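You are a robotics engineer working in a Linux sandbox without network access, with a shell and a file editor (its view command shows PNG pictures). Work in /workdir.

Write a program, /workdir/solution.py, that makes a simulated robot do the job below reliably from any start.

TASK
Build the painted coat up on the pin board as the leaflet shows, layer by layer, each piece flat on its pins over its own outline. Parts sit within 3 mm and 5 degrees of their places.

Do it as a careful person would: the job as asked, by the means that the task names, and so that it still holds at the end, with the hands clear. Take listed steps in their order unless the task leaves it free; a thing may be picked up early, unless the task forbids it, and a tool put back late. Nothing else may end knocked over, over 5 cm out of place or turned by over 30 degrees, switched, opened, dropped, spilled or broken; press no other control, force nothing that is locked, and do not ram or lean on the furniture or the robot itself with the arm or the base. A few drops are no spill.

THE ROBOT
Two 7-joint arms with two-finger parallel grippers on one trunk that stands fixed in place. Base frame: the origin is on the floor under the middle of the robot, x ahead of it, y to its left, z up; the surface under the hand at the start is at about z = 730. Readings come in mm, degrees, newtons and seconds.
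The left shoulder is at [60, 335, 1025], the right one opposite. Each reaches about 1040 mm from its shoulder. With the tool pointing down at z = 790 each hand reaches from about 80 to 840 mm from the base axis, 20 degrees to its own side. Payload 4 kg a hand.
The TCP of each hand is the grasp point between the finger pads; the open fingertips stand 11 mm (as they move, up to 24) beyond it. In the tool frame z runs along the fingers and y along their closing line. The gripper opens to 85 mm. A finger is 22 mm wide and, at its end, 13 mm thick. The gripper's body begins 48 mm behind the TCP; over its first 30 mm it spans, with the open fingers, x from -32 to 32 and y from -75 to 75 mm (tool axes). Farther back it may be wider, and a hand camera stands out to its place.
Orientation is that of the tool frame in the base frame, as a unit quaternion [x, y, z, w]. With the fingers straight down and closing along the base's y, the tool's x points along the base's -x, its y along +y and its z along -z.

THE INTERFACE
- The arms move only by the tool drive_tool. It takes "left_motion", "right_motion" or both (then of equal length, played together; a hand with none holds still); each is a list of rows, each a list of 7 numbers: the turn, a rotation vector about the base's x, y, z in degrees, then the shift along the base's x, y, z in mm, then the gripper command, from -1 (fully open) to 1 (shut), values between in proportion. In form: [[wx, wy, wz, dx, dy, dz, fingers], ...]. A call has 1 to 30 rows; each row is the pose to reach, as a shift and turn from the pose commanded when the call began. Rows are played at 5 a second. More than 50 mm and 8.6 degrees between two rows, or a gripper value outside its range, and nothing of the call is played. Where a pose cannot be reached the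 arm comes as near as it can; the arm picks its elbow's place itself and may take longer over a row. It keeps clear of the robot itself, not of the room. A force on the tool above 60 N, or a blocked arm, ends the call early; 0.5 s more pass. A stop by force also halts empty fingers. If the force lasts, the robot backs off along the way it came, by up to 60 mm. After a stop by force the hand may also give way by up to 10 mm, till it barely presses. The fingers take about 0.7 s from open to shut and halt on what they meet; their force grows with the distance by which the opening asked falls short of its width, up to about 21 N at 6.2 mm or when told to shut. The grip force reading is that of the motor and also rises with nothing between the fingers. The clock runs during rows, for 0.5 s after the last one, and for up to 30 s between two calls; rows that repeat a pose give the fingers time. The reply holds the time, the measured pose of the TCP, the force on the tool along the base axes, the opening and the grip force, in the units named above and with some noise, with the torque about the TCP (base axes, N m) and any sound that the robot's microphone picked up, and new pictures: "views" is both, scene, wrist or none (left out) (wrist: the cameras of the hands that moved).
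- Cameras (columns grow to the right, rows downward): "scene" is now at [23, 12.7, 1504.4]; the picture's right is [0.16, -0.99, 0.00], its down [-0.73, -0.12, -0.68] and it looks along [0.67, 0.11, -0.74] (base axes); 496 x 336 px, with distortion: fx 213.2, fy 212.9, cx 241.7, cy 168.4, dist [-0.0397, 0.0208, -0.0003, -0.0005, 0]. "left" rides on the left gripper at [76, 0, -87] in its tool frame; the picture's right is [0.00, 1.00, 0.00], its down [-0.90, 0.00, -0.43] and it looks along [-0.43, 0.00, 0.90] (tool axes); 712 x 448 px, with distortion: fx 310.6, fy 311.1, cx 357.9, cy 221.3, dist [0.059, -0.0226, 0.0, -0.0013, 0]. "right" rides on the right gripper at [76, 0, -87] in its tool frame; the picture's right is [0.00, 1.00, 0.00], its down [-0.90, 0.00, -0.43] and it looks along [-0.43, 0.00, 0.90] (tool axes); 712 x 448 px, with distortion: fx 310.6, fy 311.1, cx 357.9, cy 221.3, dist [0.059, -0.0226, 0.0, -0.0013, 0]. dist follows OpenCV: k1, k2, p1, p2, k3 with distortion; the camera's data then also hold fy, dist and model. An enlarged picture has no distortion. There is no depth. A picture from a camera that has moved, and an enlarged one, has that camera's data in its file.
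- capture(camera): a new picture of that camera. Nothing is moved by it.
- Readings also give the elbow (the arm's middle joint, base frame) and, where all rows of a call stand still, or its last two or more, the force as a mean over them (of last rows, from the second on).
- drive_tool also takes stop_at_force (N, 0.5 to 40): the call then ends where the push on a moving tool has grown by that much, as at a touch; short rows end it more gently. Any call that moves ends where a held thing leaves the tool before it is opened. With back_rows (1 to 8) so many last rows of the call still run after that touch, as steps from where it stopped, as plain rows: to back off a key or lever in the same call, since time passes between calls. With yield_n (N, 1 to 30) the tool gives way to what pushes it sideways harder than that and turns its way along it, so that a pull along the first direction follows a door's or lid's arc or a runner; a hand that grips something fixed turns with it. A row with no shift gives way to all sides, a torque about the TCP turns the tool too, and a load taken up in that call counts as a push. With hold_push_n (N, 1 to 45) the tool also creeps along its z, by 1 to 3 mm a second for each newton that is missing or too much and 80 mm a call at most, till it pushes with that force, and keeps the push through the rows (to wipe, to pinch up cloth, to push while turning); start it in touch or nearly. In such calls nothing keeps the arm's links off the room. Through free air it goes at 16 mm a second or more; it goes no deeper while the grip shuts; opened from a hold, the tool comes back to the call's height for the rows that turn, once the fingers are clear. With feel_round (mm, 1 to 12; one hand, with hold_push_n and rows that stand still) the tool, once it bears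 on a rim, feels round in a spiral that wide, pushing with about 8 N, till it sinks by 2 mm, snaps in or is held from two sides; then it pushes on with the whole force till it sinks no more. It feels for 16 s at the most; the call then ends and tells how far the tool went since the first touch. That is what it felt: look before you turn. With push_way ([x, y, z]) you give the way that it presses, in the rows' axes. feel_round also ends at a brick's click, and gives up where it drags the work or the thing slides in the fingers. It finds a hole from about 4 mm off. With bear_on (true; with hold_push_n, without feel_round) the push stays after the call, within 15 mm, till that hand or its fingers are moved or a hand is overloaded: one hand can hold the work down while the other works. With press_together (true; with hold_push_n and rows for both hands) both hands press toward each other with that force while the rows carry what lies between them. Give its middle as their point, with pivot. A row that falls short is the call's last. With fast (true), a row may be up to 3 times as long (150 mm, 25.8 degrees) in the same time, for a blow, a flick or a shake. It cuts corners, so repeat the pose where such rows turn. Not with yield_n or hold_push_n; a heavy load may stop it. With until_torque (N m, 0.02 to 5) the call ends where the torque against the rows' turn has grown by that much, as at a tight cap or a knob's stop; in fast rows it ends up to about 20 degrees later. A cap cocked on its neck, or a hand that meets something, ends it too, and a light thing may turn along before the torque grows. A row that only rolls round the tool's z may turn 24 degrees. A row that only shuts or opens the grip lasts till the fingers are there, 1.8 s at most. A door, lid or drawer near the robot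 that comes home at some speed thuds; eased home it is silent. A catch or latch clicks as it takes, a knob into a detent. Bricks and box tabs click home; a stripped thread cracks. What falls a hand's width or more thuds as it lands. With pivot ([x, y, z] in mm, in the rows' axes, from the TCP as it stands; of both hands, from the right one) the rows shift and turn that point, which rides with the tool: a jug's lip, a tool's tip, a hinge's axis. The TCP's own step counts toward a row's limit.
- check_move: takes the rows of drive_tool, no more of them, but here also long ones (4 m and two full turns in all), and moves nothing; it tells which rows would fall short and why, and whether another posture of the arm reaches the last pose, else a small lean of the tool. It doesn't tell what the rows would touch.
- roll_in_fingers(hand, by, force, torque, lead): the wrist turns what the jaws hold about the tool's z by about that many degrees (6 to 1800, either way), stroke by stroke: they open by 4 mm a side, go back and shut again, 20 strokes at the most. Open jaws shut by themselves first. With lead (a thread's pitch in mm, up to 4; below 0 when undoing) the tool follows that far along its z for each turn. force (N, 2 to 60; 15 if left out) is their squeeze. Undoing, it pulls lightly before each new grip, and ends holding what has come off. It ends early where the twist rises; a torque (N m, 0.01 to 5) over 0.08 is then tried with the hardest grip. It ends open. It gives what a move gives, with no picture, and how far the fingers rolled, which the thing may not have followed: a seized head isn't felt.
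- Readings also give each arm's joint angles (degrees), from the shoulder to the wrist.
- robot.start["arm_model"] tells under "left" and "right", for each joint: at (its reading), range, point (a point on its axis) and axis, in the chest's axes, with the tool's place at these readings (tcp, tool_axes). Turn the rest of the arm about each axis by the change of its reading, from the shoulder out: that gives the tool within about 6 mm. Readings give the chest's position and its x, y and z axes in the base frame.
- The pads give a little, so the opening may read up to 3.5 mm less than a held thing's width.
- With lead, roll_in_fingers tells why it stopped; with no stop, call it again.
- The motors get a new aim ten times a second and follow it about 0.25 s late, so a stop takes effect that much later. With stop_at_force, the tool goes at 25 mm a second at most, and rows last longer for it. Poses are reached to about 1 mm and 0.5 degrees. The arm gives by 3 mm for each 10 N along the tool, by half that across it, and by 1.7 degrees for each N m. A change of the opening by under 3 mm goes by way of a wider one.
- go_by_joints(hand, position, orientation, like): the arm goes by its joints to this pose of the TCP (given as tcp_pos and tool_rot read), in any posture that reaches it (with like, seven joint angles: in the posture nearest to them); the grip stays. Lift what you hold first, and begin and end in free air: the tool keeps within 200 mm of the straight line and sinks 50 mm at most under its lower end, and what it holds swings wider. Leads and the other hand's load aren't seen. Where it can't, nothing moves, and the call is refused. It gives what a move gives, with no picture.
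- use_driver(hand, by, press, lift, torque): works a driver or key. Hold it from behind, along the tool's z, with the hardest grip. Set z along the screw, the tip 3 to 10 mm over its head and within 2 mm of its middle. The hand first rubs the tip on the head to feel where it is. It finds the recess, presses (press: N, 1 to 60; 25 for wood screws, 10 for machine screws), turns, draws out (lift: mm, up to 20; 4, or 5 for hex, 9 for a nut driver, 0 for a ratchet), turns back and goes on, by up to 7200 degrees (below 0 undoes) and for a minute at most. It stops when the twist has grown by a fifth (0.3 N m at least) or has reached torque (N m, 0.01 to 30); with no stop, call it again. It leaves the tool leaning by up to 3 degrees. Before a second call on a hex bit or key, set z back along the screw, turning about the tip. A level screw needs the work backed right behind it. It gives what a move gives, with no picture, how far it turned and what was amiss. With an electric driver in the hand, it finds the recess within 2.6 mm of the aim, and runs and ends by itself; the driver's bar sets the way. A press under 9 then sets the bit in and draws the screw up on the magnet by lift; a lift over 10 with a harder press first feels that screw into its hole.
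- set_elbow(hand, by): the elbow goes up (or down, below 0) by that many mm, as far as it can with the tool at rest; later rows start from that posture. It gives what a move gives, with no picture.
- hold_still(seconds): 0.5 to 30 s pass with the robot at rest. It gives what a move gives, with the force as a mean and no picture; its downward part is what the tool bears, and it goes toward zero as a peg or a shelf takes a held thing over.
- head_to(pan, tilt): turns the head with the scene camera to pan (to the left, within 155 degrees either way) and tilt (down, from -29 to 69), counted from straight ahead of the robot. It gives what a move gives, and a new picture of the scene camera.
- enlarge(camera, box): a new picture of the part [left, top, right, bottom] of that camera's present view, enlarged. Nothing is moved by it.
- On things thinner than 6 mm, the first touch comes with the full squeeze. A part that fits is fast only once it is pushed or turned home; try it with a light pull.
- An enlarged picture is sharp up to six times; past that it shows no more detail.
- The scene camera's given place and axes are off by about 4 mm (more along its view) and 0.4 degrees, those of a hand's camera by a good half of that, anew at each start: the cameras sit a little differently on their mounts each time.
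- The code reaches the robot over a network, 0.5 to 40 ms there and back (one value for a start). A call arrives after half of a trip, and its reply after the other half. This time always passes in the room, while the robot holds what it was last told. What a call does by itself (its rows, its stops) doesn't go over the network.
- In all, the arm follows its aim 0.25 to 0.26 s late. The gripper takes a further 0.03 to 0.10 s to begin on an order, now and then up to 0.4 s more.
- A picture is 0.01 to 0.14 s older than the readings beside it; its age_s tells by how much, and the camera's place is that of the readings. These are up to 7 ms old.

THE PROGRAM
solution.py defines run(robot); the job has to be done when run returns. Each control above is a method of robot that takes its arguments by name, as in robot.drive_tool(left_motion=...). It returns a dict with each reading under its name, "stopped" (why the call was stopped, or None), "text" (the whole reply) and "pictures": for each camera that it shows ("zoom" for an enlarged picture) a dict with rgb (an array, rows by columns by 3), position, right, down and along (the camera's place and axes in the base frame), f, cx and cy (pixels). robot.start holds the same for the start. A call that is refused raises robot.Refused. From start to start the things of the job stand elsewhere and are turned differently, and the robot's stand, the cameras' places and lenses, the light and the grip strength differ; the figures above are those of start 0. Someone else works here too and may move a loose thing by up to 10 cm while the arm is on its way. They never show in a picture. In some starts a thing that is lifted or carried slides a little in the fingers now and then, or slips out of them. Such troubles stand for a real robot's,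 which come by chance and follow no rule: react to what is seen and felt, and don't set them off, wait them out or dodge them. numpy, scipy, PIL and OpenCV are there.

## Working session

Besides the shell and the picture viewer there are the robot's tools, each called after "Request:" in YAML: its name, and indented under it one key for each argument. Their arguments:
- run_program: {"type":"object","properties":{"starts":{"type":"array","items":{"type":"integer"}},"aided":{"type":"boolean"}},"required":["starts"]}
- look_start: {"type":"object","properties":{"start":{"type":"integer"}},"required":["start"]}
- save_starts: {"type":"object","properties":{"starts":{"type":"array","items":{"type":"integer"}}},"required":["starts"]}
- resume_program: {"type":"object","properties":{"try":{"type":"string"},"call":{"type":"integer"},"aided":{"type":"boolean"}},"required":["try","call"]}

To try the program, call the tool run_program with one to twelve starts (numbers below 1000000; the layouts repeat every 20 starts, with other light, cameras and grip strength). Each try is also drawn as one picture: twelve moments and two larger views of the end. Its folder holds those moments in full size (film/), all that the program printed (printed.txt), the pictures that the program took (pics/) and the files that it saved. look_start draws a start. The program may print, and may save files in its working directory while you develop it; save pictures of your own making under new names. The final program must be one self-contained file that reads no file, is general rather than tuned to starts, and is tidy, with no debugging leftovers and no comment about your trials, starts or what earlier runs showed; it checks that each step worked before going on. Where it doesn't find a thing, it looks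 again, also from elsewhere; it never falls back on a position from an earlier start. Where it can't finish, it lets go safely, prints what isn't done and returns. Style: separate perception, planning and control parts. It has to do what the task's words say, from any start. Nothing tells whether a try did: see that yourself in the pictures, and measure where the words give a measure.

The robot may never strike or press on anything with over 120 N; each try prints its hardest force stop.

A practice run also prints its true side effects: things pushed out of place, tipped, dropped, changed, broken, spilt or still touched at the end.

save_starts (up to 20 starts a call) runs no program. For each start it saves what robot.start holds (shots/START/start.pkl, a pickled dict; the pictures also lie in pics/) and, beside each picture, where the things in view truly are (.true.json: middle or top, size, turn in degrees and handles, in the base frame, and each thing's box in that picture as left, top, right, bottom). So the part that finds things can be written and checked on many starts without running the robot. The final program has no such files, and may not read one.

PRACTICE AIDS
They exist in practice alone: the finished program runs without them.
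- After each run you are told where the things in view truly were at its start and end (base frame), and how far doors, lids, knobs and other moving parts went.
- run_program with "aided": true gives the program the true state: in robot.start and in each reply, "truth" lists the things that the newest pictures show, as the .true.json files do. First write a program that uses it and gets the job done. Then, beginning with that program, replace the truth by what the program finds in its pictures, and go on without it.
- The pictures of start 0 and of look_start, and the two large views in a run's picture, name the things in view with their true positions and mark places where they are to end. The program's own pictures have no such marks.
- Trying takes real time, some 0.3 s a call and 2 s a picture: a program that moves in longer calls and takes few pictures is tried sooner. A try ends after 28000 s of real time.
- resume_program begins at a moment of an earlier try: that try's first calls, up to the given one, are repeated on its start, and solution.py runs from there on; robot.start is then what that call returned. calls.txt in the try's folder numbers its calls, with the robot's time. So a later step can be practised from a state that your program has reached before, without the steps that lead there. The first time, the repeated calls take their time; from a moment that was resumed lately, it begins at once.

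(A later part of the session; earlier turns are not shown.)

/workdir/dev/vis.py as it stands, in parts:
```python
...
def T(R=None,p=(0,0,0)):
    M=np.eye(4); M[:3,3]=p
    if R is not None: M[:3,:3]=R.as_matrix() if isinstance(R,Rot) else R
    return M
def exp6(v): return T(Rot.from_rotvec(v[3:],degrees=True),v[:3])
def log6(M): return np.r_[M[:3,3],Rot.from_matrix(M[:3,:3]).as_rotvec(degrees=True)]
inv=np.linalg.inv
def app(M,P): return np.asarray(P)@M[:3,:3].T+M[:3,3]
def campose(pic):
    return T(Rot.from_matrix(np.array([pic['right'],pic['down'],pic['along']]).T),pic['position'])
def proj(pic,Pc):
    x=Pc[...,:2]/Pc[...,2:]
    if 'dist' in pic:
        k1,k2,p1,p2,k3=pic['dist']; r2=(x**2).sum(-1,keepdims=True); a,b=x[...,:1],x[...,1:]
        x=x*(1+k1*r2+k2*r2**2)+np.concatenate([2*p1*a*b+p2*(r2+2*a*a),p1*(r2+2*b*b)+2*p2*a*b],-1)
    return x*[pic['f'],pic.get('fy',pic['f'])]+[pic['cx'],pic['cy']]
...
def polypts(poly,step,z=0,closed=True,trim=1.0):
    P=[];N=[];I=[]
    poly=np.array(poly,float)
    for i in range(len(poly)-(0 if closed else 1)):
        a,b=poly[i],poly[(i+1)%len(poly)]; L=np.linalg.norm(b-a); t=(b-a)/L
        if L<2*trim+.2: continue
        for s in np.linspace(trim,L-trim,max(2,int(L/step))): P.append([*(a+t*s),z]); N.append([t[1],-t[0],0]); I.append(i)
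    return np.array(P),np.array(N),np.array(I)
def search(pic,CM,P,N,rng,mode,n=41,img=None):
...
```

```bash
cd /workdir/dev; cat > b3.py <<'EOF'
from vis import *
import sys
L=pickle.load(open('../runs/004_start10/log.pkl','rb'))
segs,nprint,P,N,I,S,obs,CMs=pickle.load(open('b2.pkl','rb'))
B0=T(Rot.from_euler('z',-90,degrees=True),[430,30,747])
views=list(range(20,29))+[31,32,33]
ns=len(segs)
def run(mode,lens,views=views):
    nv=len(views)
    def unpack(x):
        return x[:2*ns].reshape(ns,2),x[2*ns:2*ns+6],x[2*ns+6:2*ns+24],x[2*ns+24:].reshape(-1,6)
    pre={}
    for i in views:
        k,uv=obs[i]; pic=L[i]['pic']; tn=np.cross(N[k],[0,0,1]); t=proj(pic,app(CMs[i],P[k]+tn*.1))-proj(pic,app(CMs[i],P[k])); t/=np.linalg.norm(t,axis=1,keepdims=True)
        pre[i]=np.c_[t[:,1],-t[:,0]]
    def pose(j,i,h,v):
        if mode=='free': return CMs[i]@exp6(v[j])
        C=campose(L[i]['pic'])
        if mode=='tcp':
            R=Rot.from_quat(L[i]['q']); C[:3,3]=np.array(L[i]['p'])+R.apply([76,0,-87])
        return inv(C@exp6(h[:6]))@B0@exp6(h[6:12])
    def f(x):
        o,k,h,v=unpack(x); Q=P+N*(o[I,0]*(1-S)+o[I,1]*S)[:,None]; R=[]
        for j,i in enumerate(views):
            idx,uv=obs[i]; pic=L[i]['pic']; Pc=app(pose(j,i,h,v),Q[idx]); xx=Pc[:,:2]/Pc[:,2:]
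            r2=(xx**2).sum(1,keepdims=True)
            if lens: xx=xx*(1+k[0]*.01+k[1]*.01*r2*(lens>2))*[1,1+k[2]*.01]+k[3:5]*.001*(lens>1)
            p=xx*pic['f']+[pic['cx'],pic['cy']]
            R.append(((p-uv)*pre[i]).sum(1))
        return np.concatenate(R+[o.ravel()*.02,o[nprint:].ravel()*(3 if mode=='free' else 0.02),k*1e-3,h*1e-4,v.ravel()*1e-4])
    x=np.zeros(2*ns+24+(6*nv if mode=='free' else 0))
    for sc in (1,.5,.3,.2,.15,.15,.15):
        r=f(x); J=np.stack([(f(x+1e-4*e)-r)/1e-4 for e in np.eye(len(x))],1); w=1/np.sqrt(1+(r/sc)**2); n=sum(len(obs[i][0]) for i in views); w[n:]=1
        x-=np.linalg.lstsq(J*w[:,None],r*w,rcond=None)[0]
    r=f(x); o,k,h,v=unpack(x); a=0; med=[]
    for i in views: m=len(obs[i][0]); med.append(np.median(abs(r[a:a+m]))); a+=m
    print(mode,lens,'med',np.median(abs(r[:n])).round(3),np.array(med),'\n  lens',k,'handeye',h[:6],'board',h[6:12],'edges',o[nprint:].ravel())
    if mode=='free':
        for j,i in enumerate(views): print('   ',i,log6(inv(B0)@campose(L[i]['pic'])@pose(j,i,h,v)))
    return o,k,[pose(j,i,h,v) for j,i in enumerate(views)]
if __name__=='__main__':
    run('free',0); run('free',1); o,k,ps=run('free',3)
    run('cam',0); run('cam',3); run('tcp',3)
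EOF
time python3 b3.py
```

```text
free 0 med 0.133 [0.11 0.18 0.14 0.09 0.09 0.15 0.15 0.19 0.16 0.09 0.29 0.14] 
  lens [ 0.  0. -0.  0. -0.  0.] handeye [-0.  0.  0.  0. -0.  0.] board [-0. -0. -0. -0.  0.  0.] edges [-0.04  0.03  0.09 -0.08  0.03 -0.04 -0.08  0.09]
    20 [-1.98 -0.75 -0.32  0.57 -0.11 -0.03]
    21 [-1.98  0.25 -0.24  0.17 -0.21 -0.11]
    22 [-2.12  1.86 -0.01  0.3  -0.15 -0.16]
    23 [-1.24 -0.74 -0.42  0.42 -0.01 -0.06]
    24 [-1.8  -0.05 -0.45  0.1  -0.17 -0.04]
    25 [-1.48  0.1  -0.29  0.06  0.01 -0.03]
    26 [-1.7   0.27 -0.14  0.04 -0.03 -0.03]
    27 [-3.15 -0.33 -0.1   0.22 -0.04 -0.19]
    28 [-0.14 -0.4  -0.15  0.42  0.44  0.04]
    31 [-1.3  -1.49  0.7   0.69 -0.16 -0.21]
    32 [-1.33 -1.47  0.69  0.24 -0.08 -0.13]
    33 [-1.05 -1.55  1.8   0.31 -0.69 -0.17]
free 1 med 0.131 [0.11 0.16 0.16 0.09 0.09 0.15 0.14 0.19 0.15 0.08 0.3  0.14] 
  lens [-0.85 -0.   -0.    0.   -0.    0.  ] handeye [ 0.  0.  0.  0. -0.  0.] board [-0. -0. -0.  0.  0. -0.] edges [ 0.01  0.   -0.01 -0.    0.01 -0.   -0.01 -0.  ]
    20 [-1.99 -0.86  1.88  0.48 -0.15 -0.04]
    21 [-1.99 -0.54  1.72  0.19 -0.21 -0.11]
    22 [-2.12  0.33  1.62  0.32 -0.15 -0.16]
    23 [-0.89 -0.83  1.76  0.31  0.03 -0.05]
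    24 [-2.31 -0.24  1.66  0.03 -0.29 -0.05]
    25 [-2.07  0.23  1.81 -0.09 -0.12 -0.06]
    26 [-2.29  0.4   1.96 -0.11 -0.17 -0.06]
    27 [-1.73 -0.4   1.63  0.2   0.03 -0.18]
    28 [-0.5  -0.33  2.14  0.29  0.32  0.02]
    31 [-0.9  -1.15  2.18  0.56  0.08 -0.18]
    32 [-0.84 -1.1   2.45  0.13  0.01 -0.1 ]
    33 [-0.66 -1.13  3.24  0.09 -0.5  -0.08]
free 3 med 0.131 [0.11 0.16 0.17 0.09 0.09 0.15 0.14 0.19 0.15 0.08 0.3  0.15] 
  lens [-0.81  0.01 -0.01 -0.54  0.4   0.  ] handeye [-0.  0.  0.  0.  0.  0.] board [ 0. -0.  0.  0. -0.  0.] edges [ 0.    0.01 -0.01 -0.    0.02 -0.02 -0.01  0.  ]
    20 [-2.12 -0.96  1.76  0.48 -0.13 -0.04]
    21 [-2.12 -0.59  1.58  0.17 -0.19 -0.09]
    22 [-2.26  0.33  1.47  0.3  -0.13 -0.14]
    23 [-0.88 -0.99  1.63  0.32  0.05 -0.05]
    24 [-2.44 -0.16  1.53  0.03 -0.25 -0.05]
    25 [-2.13  0.37  1.68 -0.08 -0.1  -0.06]
    26 [-2.35  0.55  1.83 -0.1  -0.14 -0.05]
    27 [-1.73 -0.56  1.48  0.18  0.02 -0.17]
    28 [-0.37 -0.48  2.06  0.29  0.33  0.02]
    31 [-0.85 -1.28  2.09  0.58  0.07 -0.18]
    32 [-0.79 -1.24  2.37  0.14 -0.01 -0.09]
    33 [-0.58 -1.26  3.19  0.09 -0.51 -0.08]
cam 0 med 0.219 [0.24 0.19 0.49 0.17 0.19 0.22 0.19 0.24 0.17 0.17 0.3  0.35] 
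  lens [ 0.  0. -0. -0.  0. -0.] handeye [-2.02  1.71 -1.12  0.18  0.36 -0.16] board [-1.77 -4.36  3.1  -0.04 -0.06  1.13] edges [-6.42 -3.98 -2.33  1.36  2.24  4.82 -2.7   0.91]
cam 3 med 0.22 [0.24 0.2  0.47 0.18 0.15 0.22 0.24 0.22 0.18 0.19 0.28 0.3 ] 
  lens [-0.89 -0.76 -0.04 -3.62  1.95 -0.  ] handeye [-2.26  1.68  0.82  0.06  0.22 -0.11] board [-2.83 -4.75  3.17 -0.   -0.04 -2.78] edges [-1.1  -9.37  6.14 -4.46  8.33  0.05  3.64 -7.1 ]
tcp 3 med 0.199 [0.21 0.17 0.17 0.13 0.24 0.16 0.25 0.23 0.26 0.15 0.33 0.26] 
  lens [-0.07 -0.5   0.07 -0.03  2.29 -0.  ] handeye [-1.61  1.16  0.97 -0.08  0.29 -0.26] board [-3.08 -0.74  2.49  0.05 -0.09 -3.03] edges [  2.75  -6.41   7.98  -4.01   3.71  -5.05   2.02 -10.02]
real	0m53.757s
user	1m1.945s
sys	0m0.628s
```

```bash
cd /workdir/dev; cat > base.py <<'EOF'
import numpy as np, cv2, pickle, os, time
from scipy.spatial.transform import Rotation as Rot
np.set_printoptions(precision=2,suppress=True,linewidth=200)
inv=np.linalg.inv
def T(R=None,p=(0,0,0)):
    M=np.eye(4); M[:3,3]=p
    if R is not None: M[:3,:3]=R.as_matrix() if isinstance(R,Rot) else R
    return M
def app(M,P): return np.asarray(P)@M[:3,:3].T+M[:3,3]
def rv(v): return Rot.from_rotvec(v,degrees=True).as_matrix()
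def unrv(R): return Rot.from_matrix(R[:3,:3]).as_rotvec(degrees=True)
DOWN=np.diag([-1.,1,-1])
def down(yaw=0,pitch=0,roll=0): return rv([0,0,yaw])@rv([0,pitch,0])@rv([roll,0,0])@DOWN
def split(R):
    q=Rot.from_matrix(R[:3,:3]@DOWN).as_quat(); yaw=np.degrees(2*np.arctan2(q[2],q[3]))
    return yaw,unrv(rv([0,0,-yaw])@R[:3,:3]@DOWN)
def wrap(a): return (a+180)%360-180
MOUNT=T(Rot.from_matrix(np.array([[0,1,0],[-0.902,0,-0.4317],[-0.4317,0,0.902]]).T),[75.6,0,-87])
class Kin:
    def __init__(s,m,chest):
        s.at=np.array(m['at']); s.lim=np.array(m['range']); s.pt=np.array(m['point'])+chest; s.ax=np.array(m['axis']); s.ax/=np.linalg.norm(s.ax,axis=1,keepdims=True)
        s.home=T(Rot.from_matrix(np.array(m['tool_axes']).T),np.array(m['tcp'])+chest)
    def fk(s,q):
        M=np.eye(4); P=[];A=[]
        for R,p,a in zip(rv(s.ax*(q-s.at)[:,None]),s.pt,s.ax):
            P.append(app(M,p)); A.append(M[:3,:3]@a); M=M@T(R,p-R@p)
        return M@s.home,np.array(P),np.array(A)
    def ik(s,G,q,n=4):
        q=np.array(q,float)
        for _ in range(n):
            M,P,A=s.fk(q); e=np.r_[(G[:3,3]-M[:3,3])/300,np.radians(unrv(G[:3,:3]@M[:3,:3].T))]
            J=np.c_[np.cross(A,M[:3,3]-P)/300,A].T
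            q+=np.degrees(J.T@np.linalg.solve(J@J.T+1e-3*np.eye(6),e))
        return q
class Arm:
    def __init__(s,robot,name):
        s.r=robot; s.n=name; s.read(robot.start); s.g=-1
        s.kin=Kin(robot.start['arm_model'][name],np.array(robot.start['chest position']))
    def read(s,rep):
        s.M=T(Rot.from_quat(rep[s.n+'_tool_rot']),rep[s.n+'_tcp_pos']); s.q=np.array(rep[s.n+'_joint angles']); s.last=rep; return rep
    def path(s,G,wind,step=45,ang=8):
        y0,s0=split(s.M); y1,s1=split(G); dy=wrap(y1-y0)+wind; d=G[:3,3]-s.M[:3,3]
        n=max(1,int(np.ceil(max(np.linalg.norm(d)/step,np.hypot(dy,np.linalg.norm(s1-s0))/ang))))
        return [T(rv([0,0,y0+dy*t])@rv(s0+(s1-s0)*t)@DOWN,s.M[:3,3]+d*t) for t in np.arange(1,n+1)/n]
    def go(s,G,g=None,step=45,hold=2,verbose=True,**kw):
        g=s.g if g is None else g; best=None
        for wind in (0,360,-360):
            q=s.q
            for M in s.path(G,wind,60,25): q=s.kin.ik(M,q,2)
            if best is None or abs(q[6])<abs(best[1][6]): best=(wind,q)
            if abs(q[6])<178: break
        P=s.path(G,best[0],step); base=s.M
        while P:
            part,P=P[:20],P[20:]
            rows=[[*map(float,unrv(M[:3,:3]@base[:3,:3].T)),*map(float,M[:3,3]-base[:3,3]),float(g)] for M in part]
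            if not P: rows+=[rows[-1]]*hold
            rep=s.read(s.r.drive_tool(**{s.n+'_motion':rows},**kw)); base=part[-1]; s.g=g
            if rep['stopped'] or 'out of reach' in rep['text']:
                print('stopped',rep['stopped'],[l for l in rep['text'].split('\n') if 'reach' in l]); break
        if verbose: print(s.n,G[:3,3],'err',s.M[:3,3]-G[:3,3],unrv(s.M@inv(G)),'q',s.q,'pred',best[1].round(),rep[s.n+'_elbow'])
        return rep
LOG=[]
def dump(name='log.pkl'): pickle.dump(LOG,open(name,'wb'))
def aim(target,dist,yaw,pitch,roll=0):
    R=down(yaw,pitch,roll); ax=R@MOUNT[:3,2]; c=np.array(target)-ax*dist
    return T(R,c-R@MOUNT[:3,3])
def boxaround(arm,pts,margin=6):
    q=app(inv(arm.M@MOUNT),pts); x=q[:,:2]/q[:,2:]; r2=(x**2).sum(1,keepdims=True)
    uv=x*(1+0.059*r2-0.0226*r2**2)*310.6+[357.9,221.3]
    lo=np.maximum(uv.min(0)-margin,0); hi=np.minimum(uv.max(0)+margin,[712,448])
    return [int(lo[0]),int(lo[1]),int(hi[0]),int(hi[1])]
def snap(arm,tag,pts=None):
    robot=arm.r; st=arm.last
    rep=robot.enlarge(camera=arm.n,box=boxaround(arm,pts)) if pts is not None else robot.capture(camera=arm.n)
    pic=list(rep['pictures'].values())[0]
    LOG.append(dict(tag=tag,hand=arm.n,pic=pic,p=st[arm.n+'_tcp_pos'],q=st[arm.n+'_tool_rot'],j=st[arm.n+'_joint angles'],truth=rep.get('truth'),w=st[arm.n+'_gripper_width']))
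def rect(cx,cy,hx,hy,z): return np.array([[cx+a*hx,cy+b*hy,z] for a in(-1,1) for b in(-1,1)],float)
EOF
cat base.py > ../solution.py; cat >> ../solution.py <<'EOF'
def run(robot):
    L=Arm(robot,'left'); R=Arm(robot,'right')
    tr={t['name']:t for t in robot.start['truth']}
    L.go(T(down(30),[350,430,1020])); R.go(T(down(-30),[350,-430,1020]))
    B=np.array([430,30,748])
    for A,home in ((R,T(down(-30),[350,-430,1020])),(L,T(down(30),[350,430,1020]))):
        s=1 if A is L else -1
        for (yaw,pitch,dist) in [(10,15,255),(10,-15,255),(80,22,215),(100,-10,215),(170,0,250),(260,15,220)]:
            A.go(aim(B+rv([0,0,yaw*s])@[-15,0,0],dist,yaw*s,pitch))
            snap(A,'board',rect(430,30,105,78,748))
            if A is L:
                for (bx,by,hx,hy) in ((5,30,30,25),(15,90,25,20),(0,-80,35,25),(-54,20,15,50),(52,20,15,50)):
                    snap(A,'pins',np.r_[rect(430+by,30-bx,hy,hx,748),rect(430+by,30-bx,hy*.6,hx*.6,785)])
        for n,t in tr.items():
            if t['size'][2]!=9 or (('olive' in n)!=(A is L)): continue
            c=np.array(t['centre'])+[0,0,4.5]; sx,sy=t['size'][:2]; P=T(rv([0,0,t['yaw']]),c)
            yaw=t['yaw']+(0 if sy>sx else 90)+7
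            yaw=min((wrap(yaw),wrap(yaw+180)),key=lambda a:abs(wrap(a-s*30)))
            for k,(dy,pitch) in enumerate(((0,25.5),(20,0),(-90*s,0))):
                A.go(aim(c,200 if k==0 else 190,yaw+dy,pitch))
                snap(A,n,app(P,rect(0,0,sx/2+3,sy/2+3,0)))
                if k==0 and max(sx,sy)>100:
                    m=3 if sy>150 else 2
                    for j in range(m): snap(A,n,app(P,rect(0,(j+.5)*sy/m-sy/2,sx/2+2,sy/m/2+4,0)))
        A.go(T(A.M[:3,:3],[*A.M[:2,3],950])); A.go(home)
    dump()
EOF
```

```text
(no output)
```

Request:
run_program:
  starts: [10]
  aided: true

```text
start 10: the program ran to its end; ended at 157 s after 132 calls; force stops 0; side effects: none; picture: runs/005_start10/film.png
truly, at the start (base frame, mm): left olive sleeve middle [396.0, 354.0, 742.0], turned -70.0 degrees; right olive sleeve middle [420.0, 257.0, 742.0], turned -90.0 degrees; olive underlayer middle [420.0, 171.0, 742.0], turned -90.0 degrees; chestnut checked skirt panel middle [337.0, -162.0, 742.0], turned 138.0 degrees; brown checked skirt panel middle [462.0, -383.0, 734.0], turned 33.0 degrees; chestnut bodice middle [522.0, -140.0, 742.0], turned 45.0 degrees; violet collar middle [588.0, -219.0, 742.0], turned 40.0 degrees; cream belt ties middle [282.0, -291.0, 742.0], turned 12.0 degrees; cream belt middle [441.0, -240.0, 742.0], turned 83.0 degrees; coat leaflet middle [725.0, 62.0, 863.0], turned -91.0 degrees; pin board middle [430.0, 30.0, 763.0], turned -90.0 degrees; coat work mat middle [440.0, 30.0, 734.0], turned -90.0 degrees
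truly, at the end (base frame, mm): left olive sleeve middle [396.0, 354.0, 742.0], turned -70.0 degrees; right olive sleeve middle [420.0, 257.0, 742.0], turned -90.0 degrees; olive underlayer middle [420.0, 171.0, 742.0], turned -90.0 degrees; chestnut checked skirt panel middle [337.0, -162.0, 742.0], turned 138.0 degrees; brown checked skirt panel middle [462.0, -383.0, 734.0], turned 33.0 degrees; chestnut bodice middle [522.0, -140.0, 742.0], turned 45.0 degrees; violet collar middle [588.0, -219.0, 742.0], turned 40.0 degrees; cream belt ties middle [282.0, -291.0, 742.0], turned 12.0 degrees; cream belt middle [441.0, -240.0, 742.0], turned 83.0 degrees
] err [-0.37  0.76  0.28] [-0.05 -0.08  0.18] q [53.6 44.5 14.  79.  -4.2 65.3 39. ] pred [50. 44.  8. 79. -0. 65. 36.] [238.4, 95.3, 1322.8]
left [476.61  21.78 886.5 ] err [ 0.49 -0.38 -0.2 ] [ 0.   0.  -0.1] q [ 54.7  39.   31.   85.9 -21.7  61.1  -8.6] pred [ 54.  39.  30.  86. -21.  61.  -9.] [220.1, 114.4, 1349.8]
left [430.85  34.8  860.66] err [-0.35 -0.2  -0.36] [ 0.09 -0.1   0.16] q [ 78.7  51.1  59.6  89.3 -30.3  68.  -95.9] pred [ 79.  51.  60.  89. -31.  68. -95.] [134.4, 7.5, 1284.6]
left [382.15 381.19 835.43] err [-0.85  1.61  0.87] [ 0.07 -0.07 -0.32] q [-78.7  48.7 -68.8 128.5  38.9  31.5  49.8] pred [-81.  51. -75. 129.  46.  36.  41.] [112.9, 638.9, 1305.4]
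left [400.7  349.62 830.88] err [ 0.4  -2.02  1.02] [ 0.13 -0.3   0.04] q [-35.2  32.2 -44.2 122.6  36.7  38.8   8.7] pred [-35.  32. -44. 122.  36.  39.  10.] [238.0, 463.5, 1384.0]
left [390.28 351.08 830.88] err [ 1.02  0.62 -0.78] [ 0.11  0.03 -0.07] q [-50.1  47.5 -71.7 123.6  58.2  55.5  96.9] pred [-50.  48. -72. 124.  58.  56.  97.] [248.3, 568.6, 1314.8]
left [416.28 287.29 835.43] err [ 0.62  0.21 -0.63] [-0.05  0.25  0.01] q [-56.8  49.5 -64.8 121.2  32.5  35.1  59. ] pred [-57.  49. -65. 122.  33.  35.  59.] [222.8, 601.1, 1305.6]
left [422.92 251.28 830.88] err [-0.32 -1.38  0.72] [ 0.23 -0.28 -0.09] q [-15.9  33.6 -39.8 117.2  33.5  40.7  17.6] pred [-16.  34. -39. 117.  32.  40.  19.] [278.3, 401.4, 1378.9]
left [413.62 256.22 830.88] err [-0.62  1.28 -0.88] [ 0.24 -0.1   0.22] q [-31.7  47.2 -67.6 118.7  56.   55.3 105.6] pred [-32.  47. -68. 118.  56.  55. 106.] [314.6, 499.2, 1318.7]
left [416.28 201.29 835.43] err [ 0.82  0.01 -0.63] [-0.04  0.06 -0.12] q [-39.5  43.2 -56.8 123.5  25.   24.7  54.2] pred [-40.  43. -58. 124.  26.  25.  53.] [275.4, 515.9, 1334.1]
left [422.92 165.28 830.88] err [-1.22 -0.18  1.02] [ 0.1  -0.06 -0.09] q [  3.7  33.2 -29.4 112.4  24.6  40.6  15.1] pred [  5.  33. -27. 112.  23.  40.  17.] [290.7, 322.7, 1378.0]
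left [413.62 170.22 830.88] err [-0.62 -0.02 -0.08] [-0.24  0.1  -0.  ] q [-14.3  43.9 -58.7 113.8  48.9  51.5 102. ] pred [-14.  44. -58. 114.  49.  52. 102.] [337.6, 409.6, 1333.4]
left [413.  170.2 950. ] err [-0.7  0.1  3.3] [ 0.23  0.01 -0.  ] q [-22.1  34.  -70.9 103.7  34.6  68.1 113.4] pred [-22.  34. -71. 104.  35.  68. 113.] [273.7, 427.0, 1378.9]
left [ 350.  430. 1020.] err [ 0.6 -1.  -2.4] [0.11 0.03 0.13] q [-86.6  26.8 -94.  108.4  27.8  75.6 134.5] pred [-88.  25. -93. 108.  26.  75. 138.] [58.9, 514.2, 1401.2]
```

```bash
cd /workdir/dev; grep -i stopped ../runs/005_start10/printed.txt | cut -c1-200; cat >> vis.py <<'EOF'
def sheet(ims,name,nc=3,scale=1):
    out=[]
    h=max(i.shape[0] for i in ims)+3; w=max(i.shape[1] for i in ims)+3
    for im in ims:
        a=np.zeros((h,w,3),np.uint8); a[:im.shape[0],:im.shape[1]]=im; out.append(a)
    while len(out)%nc: out.append(np.zeros_like(out[0]))
    g=np.vstack([np.hstack(out[i:i+nc]) for i in range(0,len(out),nc)])[...,::-1]
    cv2.imwrite(name,cv2.resize(g,None,fx=scale,fy=scale,interpolation=cv2.INTER_AREA) if scale!=1 else g)
EOF
python3 -c "
from vis import *
L=pickle.load(open('../runs/005_start10/log.pkl','rb'))
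print([(i,e['tag'][:9],e['hand'][0],int(e['pic']['f'])) for i,e in enumerate(L)])
first={}
for i,e in enumerate(L): first.setdefault(e['tag'],i)
sheet([L[i]['pic']['rgb'] for t,i in first.items() if t not in('board','pins')],'a.png',3,.85)
"
```

```text
[(0, 'board', 'r', 484), (1, 'board', 'r', 602), (2, 'board', 'r', 484), (3, 'board', 'r', 595), (4, 'board', 'r', 517), (5, 'board', 'r', 507), (6, 'chestnut ', 'r', 956), (7, 'chestnut ', 'r', 1320), (8, 'chestnut ', 'r', 1307), (9, 'chestnut ', 'r', 792), (10, 'chestnut ', 'r', 628), (11, 'brown che', 'r', 952), (12, 'brown che', 'r', 1488), (13, 'brown che', 'r', 1488), (14, 'brown che', 'r', 855), (15, 'brown che', 'r', 633), (16, 'chestnut ', 'r', 1271), (17, 'chestnut ', 'r', 959), (18, 'chestnut ', 'r', 844), (19, 'violet co', 'r', 2292), (20, 'violet co', 'r', 1968), (21, 'violet co', 'r', 2085), (22, 'cream bel', 'r', 1396), (23, 'cream bel', 'r', 1250), (24, 'cream bel', 'r', 934), (25, 'cream bel', 'r', 2283), (26, 'cream bel', 'r', 1942), (27, 'cream bel', 'r', 1519), (28, 'board', 'l', 485), (29, 'pins', 'l', 1631), (30, 'pins', 'l', 1759), (31, 'pins', 'l', 1519), (32, 'pins', 'l', 1089), (33, 'pins', 'l', 1062), (34, 'board', 'l', 604), (35, 'pins', 'l', 1711), (36, 'pins', 'l', 2075), (37, 'pins', 'l', 1270), (38, 'pins', 'l', 1264), (39, 'pins', 'l', 1188), (40, 'board', 'l', 485), (41, 'pins', 'l', 1273), (42, 'pins', 'l', 1497), (43, 'pins', 'l', 1121), (44, 'pins', 'l', 1383), (45, 'pins', 'l', 1352), (46, 'board', 'l', 594), (47, 'pins', 'l', 1217), (48, 'pins', 'l', 1280), (49, 'pins', 'l', 1190), (50, 'pins', 'l', 1601), (51, 'pins', 'l', 1221), (52, 'board', 'l', 515), (53, 'pins', 'l', 1488), (54, 'pins', 'l', 1670), (55, 'pins', 'l', 1632), (56, 'pins', 'l', 1038), (57, 'pins', 'l', 1001), (58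, 'board', 'l', 513), (59, 'pins', 'l', 1308), (60, 'pins', 'l', 1495), (61, 'pins', 'l', 1163), (62, 'pins', 'l', 1345), (63, 'pins', 'l', 1463), (64, 'left oliv', 'l', 940), (65, 'left oliv', 'l', 1320), (66, 'left oliv', 'l', 1320), (67, 'left oliv', 'l', 784), (68, 'left oliv', 'l', 599), (69, 'right oli', 'l', 985), (70, 'right oli', 'l', 1359), (71, 'right oli', 'l', 1358), (72, 'right oli', 'l', 825), (73, 'right oli', 'l', 639), (74, 'olive und', 'l', 681), (75, 'olive und', 'l', 1045), (76, 'olive und', 'l', 1045), (77, 'olive und', 'l', 1046), (78, 'olive und', 'l', 573), (79, 'olive und', 'l', 433)]
```

View /workdir/dev/a.png

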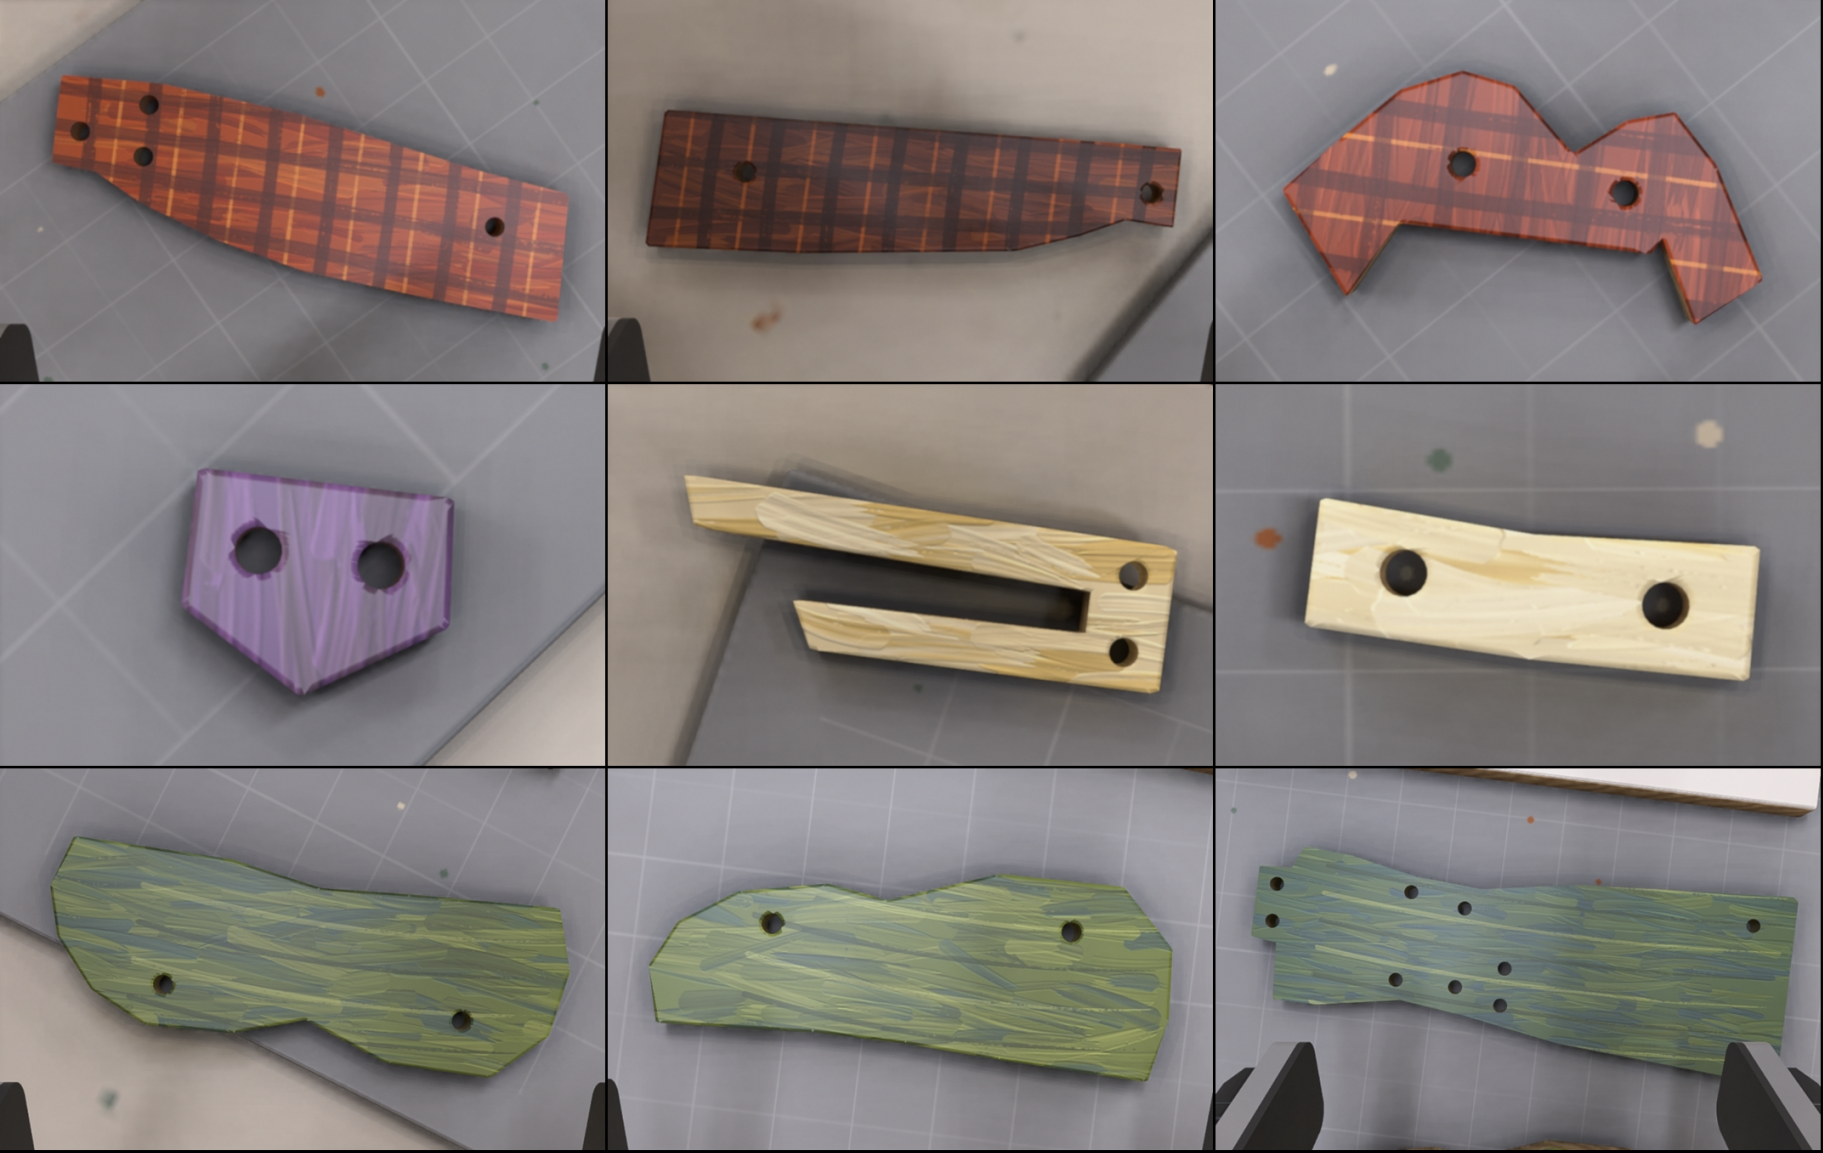

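```bash
cd /workdir/dev; cat > c1.py <<'EOF'
from vis import *
L=pickle.load(open('../runs/005_start10/log.pkl','rb'))
segs,nprint,*_=pickle.load(open('b2.pkl','rb'))
B0=T(Rot.from_euler('z',-90,degrees=True),[430,30,748])
def pts(segs):
    P=[];N=[];I=[];S=[]
    for k,s in enumerate(segs):
        p,n,_=polypts(s,1.2,closed=False,trim=1.2); P+=list(p); N+=list(n); I+=[k]*len(p); S+=list(np.linalg.norm(p[:,:2]-s[0],axis=1)/np.linalg.norm(s[1]-s[0]))
    return map(np.array,(P,N,I,S))
def gn(f,x,scs,nd=None):
    for sc in scs:
        r=f(x); J=np.stack([(f(x+1e-4*e)-r)/1e-4 for e in np.eye(len(x))],1); w=1/np.sqrt(1+(r/sc)**2)
        if nd: w[-nd:]=1
        x=x-np.linalg.lstsq(J*w[:,None],r*w,rcond=None)[0]
    return x
views={h:[i for i,e in enumerate(L) if e['hand']==h and e['tag'] in('board','pins')] for h in('left','right')}
GL={}
for i in views['left']+views['right']:
    g=L[i]['pic']['rgb'].astype(float).mean(2); k=9 if L[i]['tag']=='board' else 15
    GL[i]=np.log(g+5)-np.log(cv2.morphologyEx(g,cv2.MORPH_CLOSE,np.ones((k,k)))+5)
X={h:np.zeros(12) for h in views}
CMf=lambda i,x:inv(campose(L[i]['pic'])@exp6(x[:6]))@B0@exp6(x[6:12])
def observe(i,CM,rng,P,N,I,edges):
    pic=L[i]['pic']; m=I<nprint
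    off,ok,b=search(pic,CM,P[m],N[m],rng,'line',img=GL[i]); ok&=b>0.08
    off2,ok2,b2=search(pic,CM,P[~m],N[~m],rng,'fall'); off=np.r_[off,off2]; ok=np.r_[ok&(edges<2),ok2&(edges>0)]
    tn=np.cross(N,[0,0,1]); t=proj(pic,app(CM,P+tn*.1))-proj(pic,app(CM,P)); t/=np.linalg.norm(t,axis=1,keepdims=True); n=np.c_[t[:,1],-t[:,0]]
    s=((proj(pic,app(CM,P+N*.1))-proj(pic,app(CM,P)))*n).sum(1)*10
    return ok,proj(pic,app(CM,P+N*off[:,None])),n/s[:,None],off
for it,(rng,edges) in enumerate(((7,2),(4,2),(2,1),(1.2,0),(1,0),(1,0),(1,0))):
    P,N,I,S=pts(segs)
    for h in views:
        vs=[i for i in views[h] if it>1 or L[i]['tag']=='board']
        O={i:observe(i,CMf(i,X[h]),rng,P,N,I,edges) for i in vs}
        f=lambda x:np.concatenate([((proj(L[i]['pic'],app(CMf(i,x),P[O[i][0]]))-O[i][1][O[i][0]])*O[i][2][O[i][0]]).sum(1) for i in vs])
        X[h]=gn(f,X[h],[rng/3,rng/6,rng/10]); print(it,h,X[h],np.median(abs(f(X[h]))).round(3))
    if it>=3:
        O=[observe(i,CMf(i,X['left']),1,P,N,I,1) for i in views['left']]
        off=np.array([np.where(o[0],o[3],np.nan) for o in O]); med=np.nanmedian(off,0)
        for k in range(len(segs)):
            m=(I==k)&~np.isnan(med); c=gn(lambda c:c[0]*(1-S[m])+c[1]*S[m]-med[m],np.zeros(2),[.5,.2,.1]); res=med[m]-(c[0]*(1-S[m])+c[1]*S[m])
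            if k<nprint: segs[k]+=c[:,None]*N[m][0,:2]
            if it==6 and (k>=nprint or np.percentile(abs(res),90)>.1): print(k,segs[k].ravel(),c,res[::max(1,len(res)//12)])
for h in views:
    for i in views[h]:
        if L[i]['tag']=='board' or i%3==0:
            ok,uv,n,off=observe(i,CMf(i,X[h]),1,P,N,I,0)
            c=gn(lambda c:(N[ok,:2]@c)-off[ok],np.zeros(2),[.5,.2,.1]); print(h,i,c,np.median(abs(N[ok,:2]@c-off[ok])).round(3))
pickle.dump((segs,nprint,X),open('c1.pkl','wb'))
EOF
time python3 c1.py 2>&1 | grep -v -i -e warn -e nanmed
```

```text
0 left [-0.57  2.04 -3.12  0.25  0.05  0.27 -1.5   0.02  2.    0.01  0.01 -0.29] 0.107
0 right [-0.55  0.01 -3.66  0.22 -0.16  0.07  0.18  0.14  0.73  0.    0.01  0.1 ] 0.07
1 left [-0.69  2.05 -3.    0.25  0.08  0.28 -1.54  0.08  1.96 -0.03 -0.03 -0.29] 0.106
1 right [-0.7   0.01 -3.54  0.22 -0.12  0.05  0.16  0.17  0.71 -0.01 -0.01  0.13] 0.069
2 left [-0.64  1.43 -3.29  0.13  0.06  0.29 -1.7  -0.04  2.41  0.04 -0.11 -0.34] 0.162
2 right [-1.04 -0.55 -3.81  0.1  -0.06  0.02  0.01  0.04  1.    0.07 -0.08  0.15] 0.147
3 left [-0.29  1.83 -3.37  0.24 -0.02  0.47 -1.72 -0.05  2.46 -0.09  0.01 -0.51] 0.141
3 right [-1.17 -0.58 -4.52  0.1  -0.03 -0.07 -0.1   0.1   1.38 -0.07 -0.1   0.21] 0.162
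4 left [-0.44  1.88 -3.31  0.26  0.01  0.33 -1.72 -0.05  2.42 -0.07 -0.01 -0.37] 0.079
4 right [-1.02 -0.42 -4.49  0.14 -0.06  0.01 -0.09  0.09  1.34 -0.03  0.01  0.14] 0.089
5 left [-0.48  1.88 -3.29  0.26  0.02  0.3  -1.72 -0.06  2.41 -0.05 -0.02 -0.34] 0.078
5 right [-1.   -0.42 -4.48  0.14 -0.06  0.02 -0.09  0.08  1.34 -0.03  0.02  0.13] 0.089
6 left [-0.49  1.88 -3.28  0.26  0.02  0.29 -1.72 -0.07  2.41 -0.05 -0.02 -0.33] 0.077
6 right [-1.   -0.43 -4.47  0.14 -0.06  0.02 -0.09  0.08  1.34 -0.03  0.02  0.14] 0.089
52 [-42.59 -34.98 -48.36 -98.1 ] [-0.  0.] [-0.07  0.   -0.07 -0.04  0.02  0.07  0.12  0.16  0.09  0.02 -0.01 -0.05 -0.12]
53 [-48.13 -98.12 -16.12 -97.59] [ 0. -0.] [-0.01 -0.    0.02  0.1   0.04 -0.08 -0.03  0.01  0.07 -0.04 -0.01 -0.01  0.08]
54 [-16.22 -97.48 -11.28 -66.23] [-0. -0.] [ 0.02  0.01 -0.04  0.06  0.04  0.   -0.06 -0.06 -0.07 -0.11 -0.01  0.06  0.14]
58 [ 40.62 -98.11  36.37 -42.09] [-0.  0.] [-0.05 -0.1  -0.03 -0.07  0.03 -0.01  0.05  0.07  0.12  0.12  0.16  0.11 -0.05 -0.2  -0.4  -0.49]
61 [27.76  4.49 22.1  17.29] [0. 0.] [-0.13 -0.04  0.03  0.11  0.04  0.03  0.01 -0.03 -0.03 -0.03  0.01]
62 [ -78. -105.   78. -105.] [-0.05 -0.27] [ 0.   -0.35  0.19  0.02  0.04  0.05  0.04 -0.08 -0.16 -0.16  0.13  0.16  0.01]
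63 [  78. -105.   78.  105.] [0.12 0.15] [-0.1   0.    0.06  0.04 -0.01 -0.01 -0.03 -0.02 -0.03 -0.01 -0.01  0.09  0.  ]
64 [ 78. 105. -78. 105.] [0.09 0.  ] [ 0.18 -0.37 -0.29  0.06  0.06  0.17  0.06  0.11 -0.04  0.02  0.02  0.03  0.08]
65 [ -78.  105.  -78. -105.] [-0.27 -0.47] [-0.11 -0.08 -0.03  0.01  0.02  0.02  0.02  0.04  0.01  0.02 -0.02 -0.06 -0.14]
left 28 [ 0.01 -0.43] 0.099
left 30 [-0.09 -0.26] 0.021
left 33 [-0.08 -0.17] 0.022
left 34 [0.19 0.01] 0.076
left 36 [-0.01  0.19] 0.031
left 39 [0.02 0.06] 0.034
left 40 [0.01 0.06] 0.049
left 42 [-0.13  0.04] 0.032
left 45 [-0.09  0.03] 0.028
left 46 [0.07 0.06] 0.061
left 48 [ 0.02 -0.01] 0.014
left 51 [ 0.04 -0.  ] 0.02
left 52 [-0.05  0.04] 0.068
left 54 [ 0.08 -0.08] 0.027
left 57 [ 0.02 -0.03] 0.022
left 58 [-0.14 -0.02] 0.045
left 60 [0.06 0.06] 0.016
left 63 [ 0.18 -0.04] 0.026
right 0 [0.   0.04] 0.085
right 1 [-0.05  0.03] 0.08
right 2 [0.04 0.03] 0.08
right 3 [ 0.01 -0.02] 0.069
right 4 [-0.09 -0.02] 0.068
right 5 [ 0.06 -0.03] 0.066
real	0m27.468s
user	0m30.489s
sys	0m0.493s
```

```bash
cd /workdir/dev; cat > c2.py <<'EOF'
from vis import *
exec(open('c1.py').read().split('for it,(rng')[0])
segs,nprint,X=pickle.load(open('c1.pkl','rb'))
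P,N,I,S=pts(segs)
CM={}
for i in views['left']:
    M=CMf(i,X['left'])
    for _ in range(2):
        ok,uv,n,off=observe(i,M,.8,P,N,I,0)
        f=lambda v:np.r_[((proj(L[i]['pic'],app(M@exp6(v),P[ok]))-uv[ok])*n[ok]).sum(1),v[:3]*.3,v[3:]*2]
        M=M@exp6(gn(f,np.zeros(6),[.3,.1,.05],6))
    CM[i]=M
pins=np.array([(690,152),(794,152),(253,421),(1066,430),(250,1038),(1119,1010),(567,513),(817,526),(568,679),(790,679),(533,811),(634,811),(468,1525),(837,1488)])*[.125,-.125]+[-85,110]
H=np.array([29,29,11,11,11,11,29,29,38,38,38,38,29,29.])
pickle.dump((CM,pins,H),open('c2.pkl','wb'))
# side views of pins: resample on the vertical plane through the pin facing the camera
ims=[]
for k,p in enumerate(pins):
    row=[]
    for i in CM:
        if L[i]['tag']!='pins': continue
        c=inv(CM[i])[:3,3]; d=np.r_[p-c[:2]]; el=np.degrees(np.arctan2(np.linalg.norm(d),c[2])); d/=np.linalg.norm(d)
        if el<22: continue
        u,z=np.meshgrid(np.arange(-5,5,.1),np.arange(44,-6,-.1))
        Q=np.stack([p[0]+u*d[1],p[1]-u*d[0],z],-1); uv=proj(L[i]['pic'],app(CM[i],Q)).astype(np.float32)
        a=proj(L[i]['pic'],app(CM[i],[[*p,0],[*p,H[k]+2]]))
        if (a<5).any() or (a>[705,444]).any(): continue
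        im=cv2.remap(L[i]['pic']['rgb'],uv[...,0],uv[...,1],cv2.INTER_CUBIC); im[int((44-H[k])*10),::3]=255; im[440,::3]=255; im[::6,[30,50,70]]=255
        cv2.putText(im,f'{k} {el:.0f}',(2,14),0,.5,(255,255,0)); row.append((el,im))
    ims+=[r[1] for r in sorted(row,key=lambda r:-r[0])[:2]]
sheet(ims,'a.png',14)
EOF
python3 c2.py
```

```text
(no output)
```

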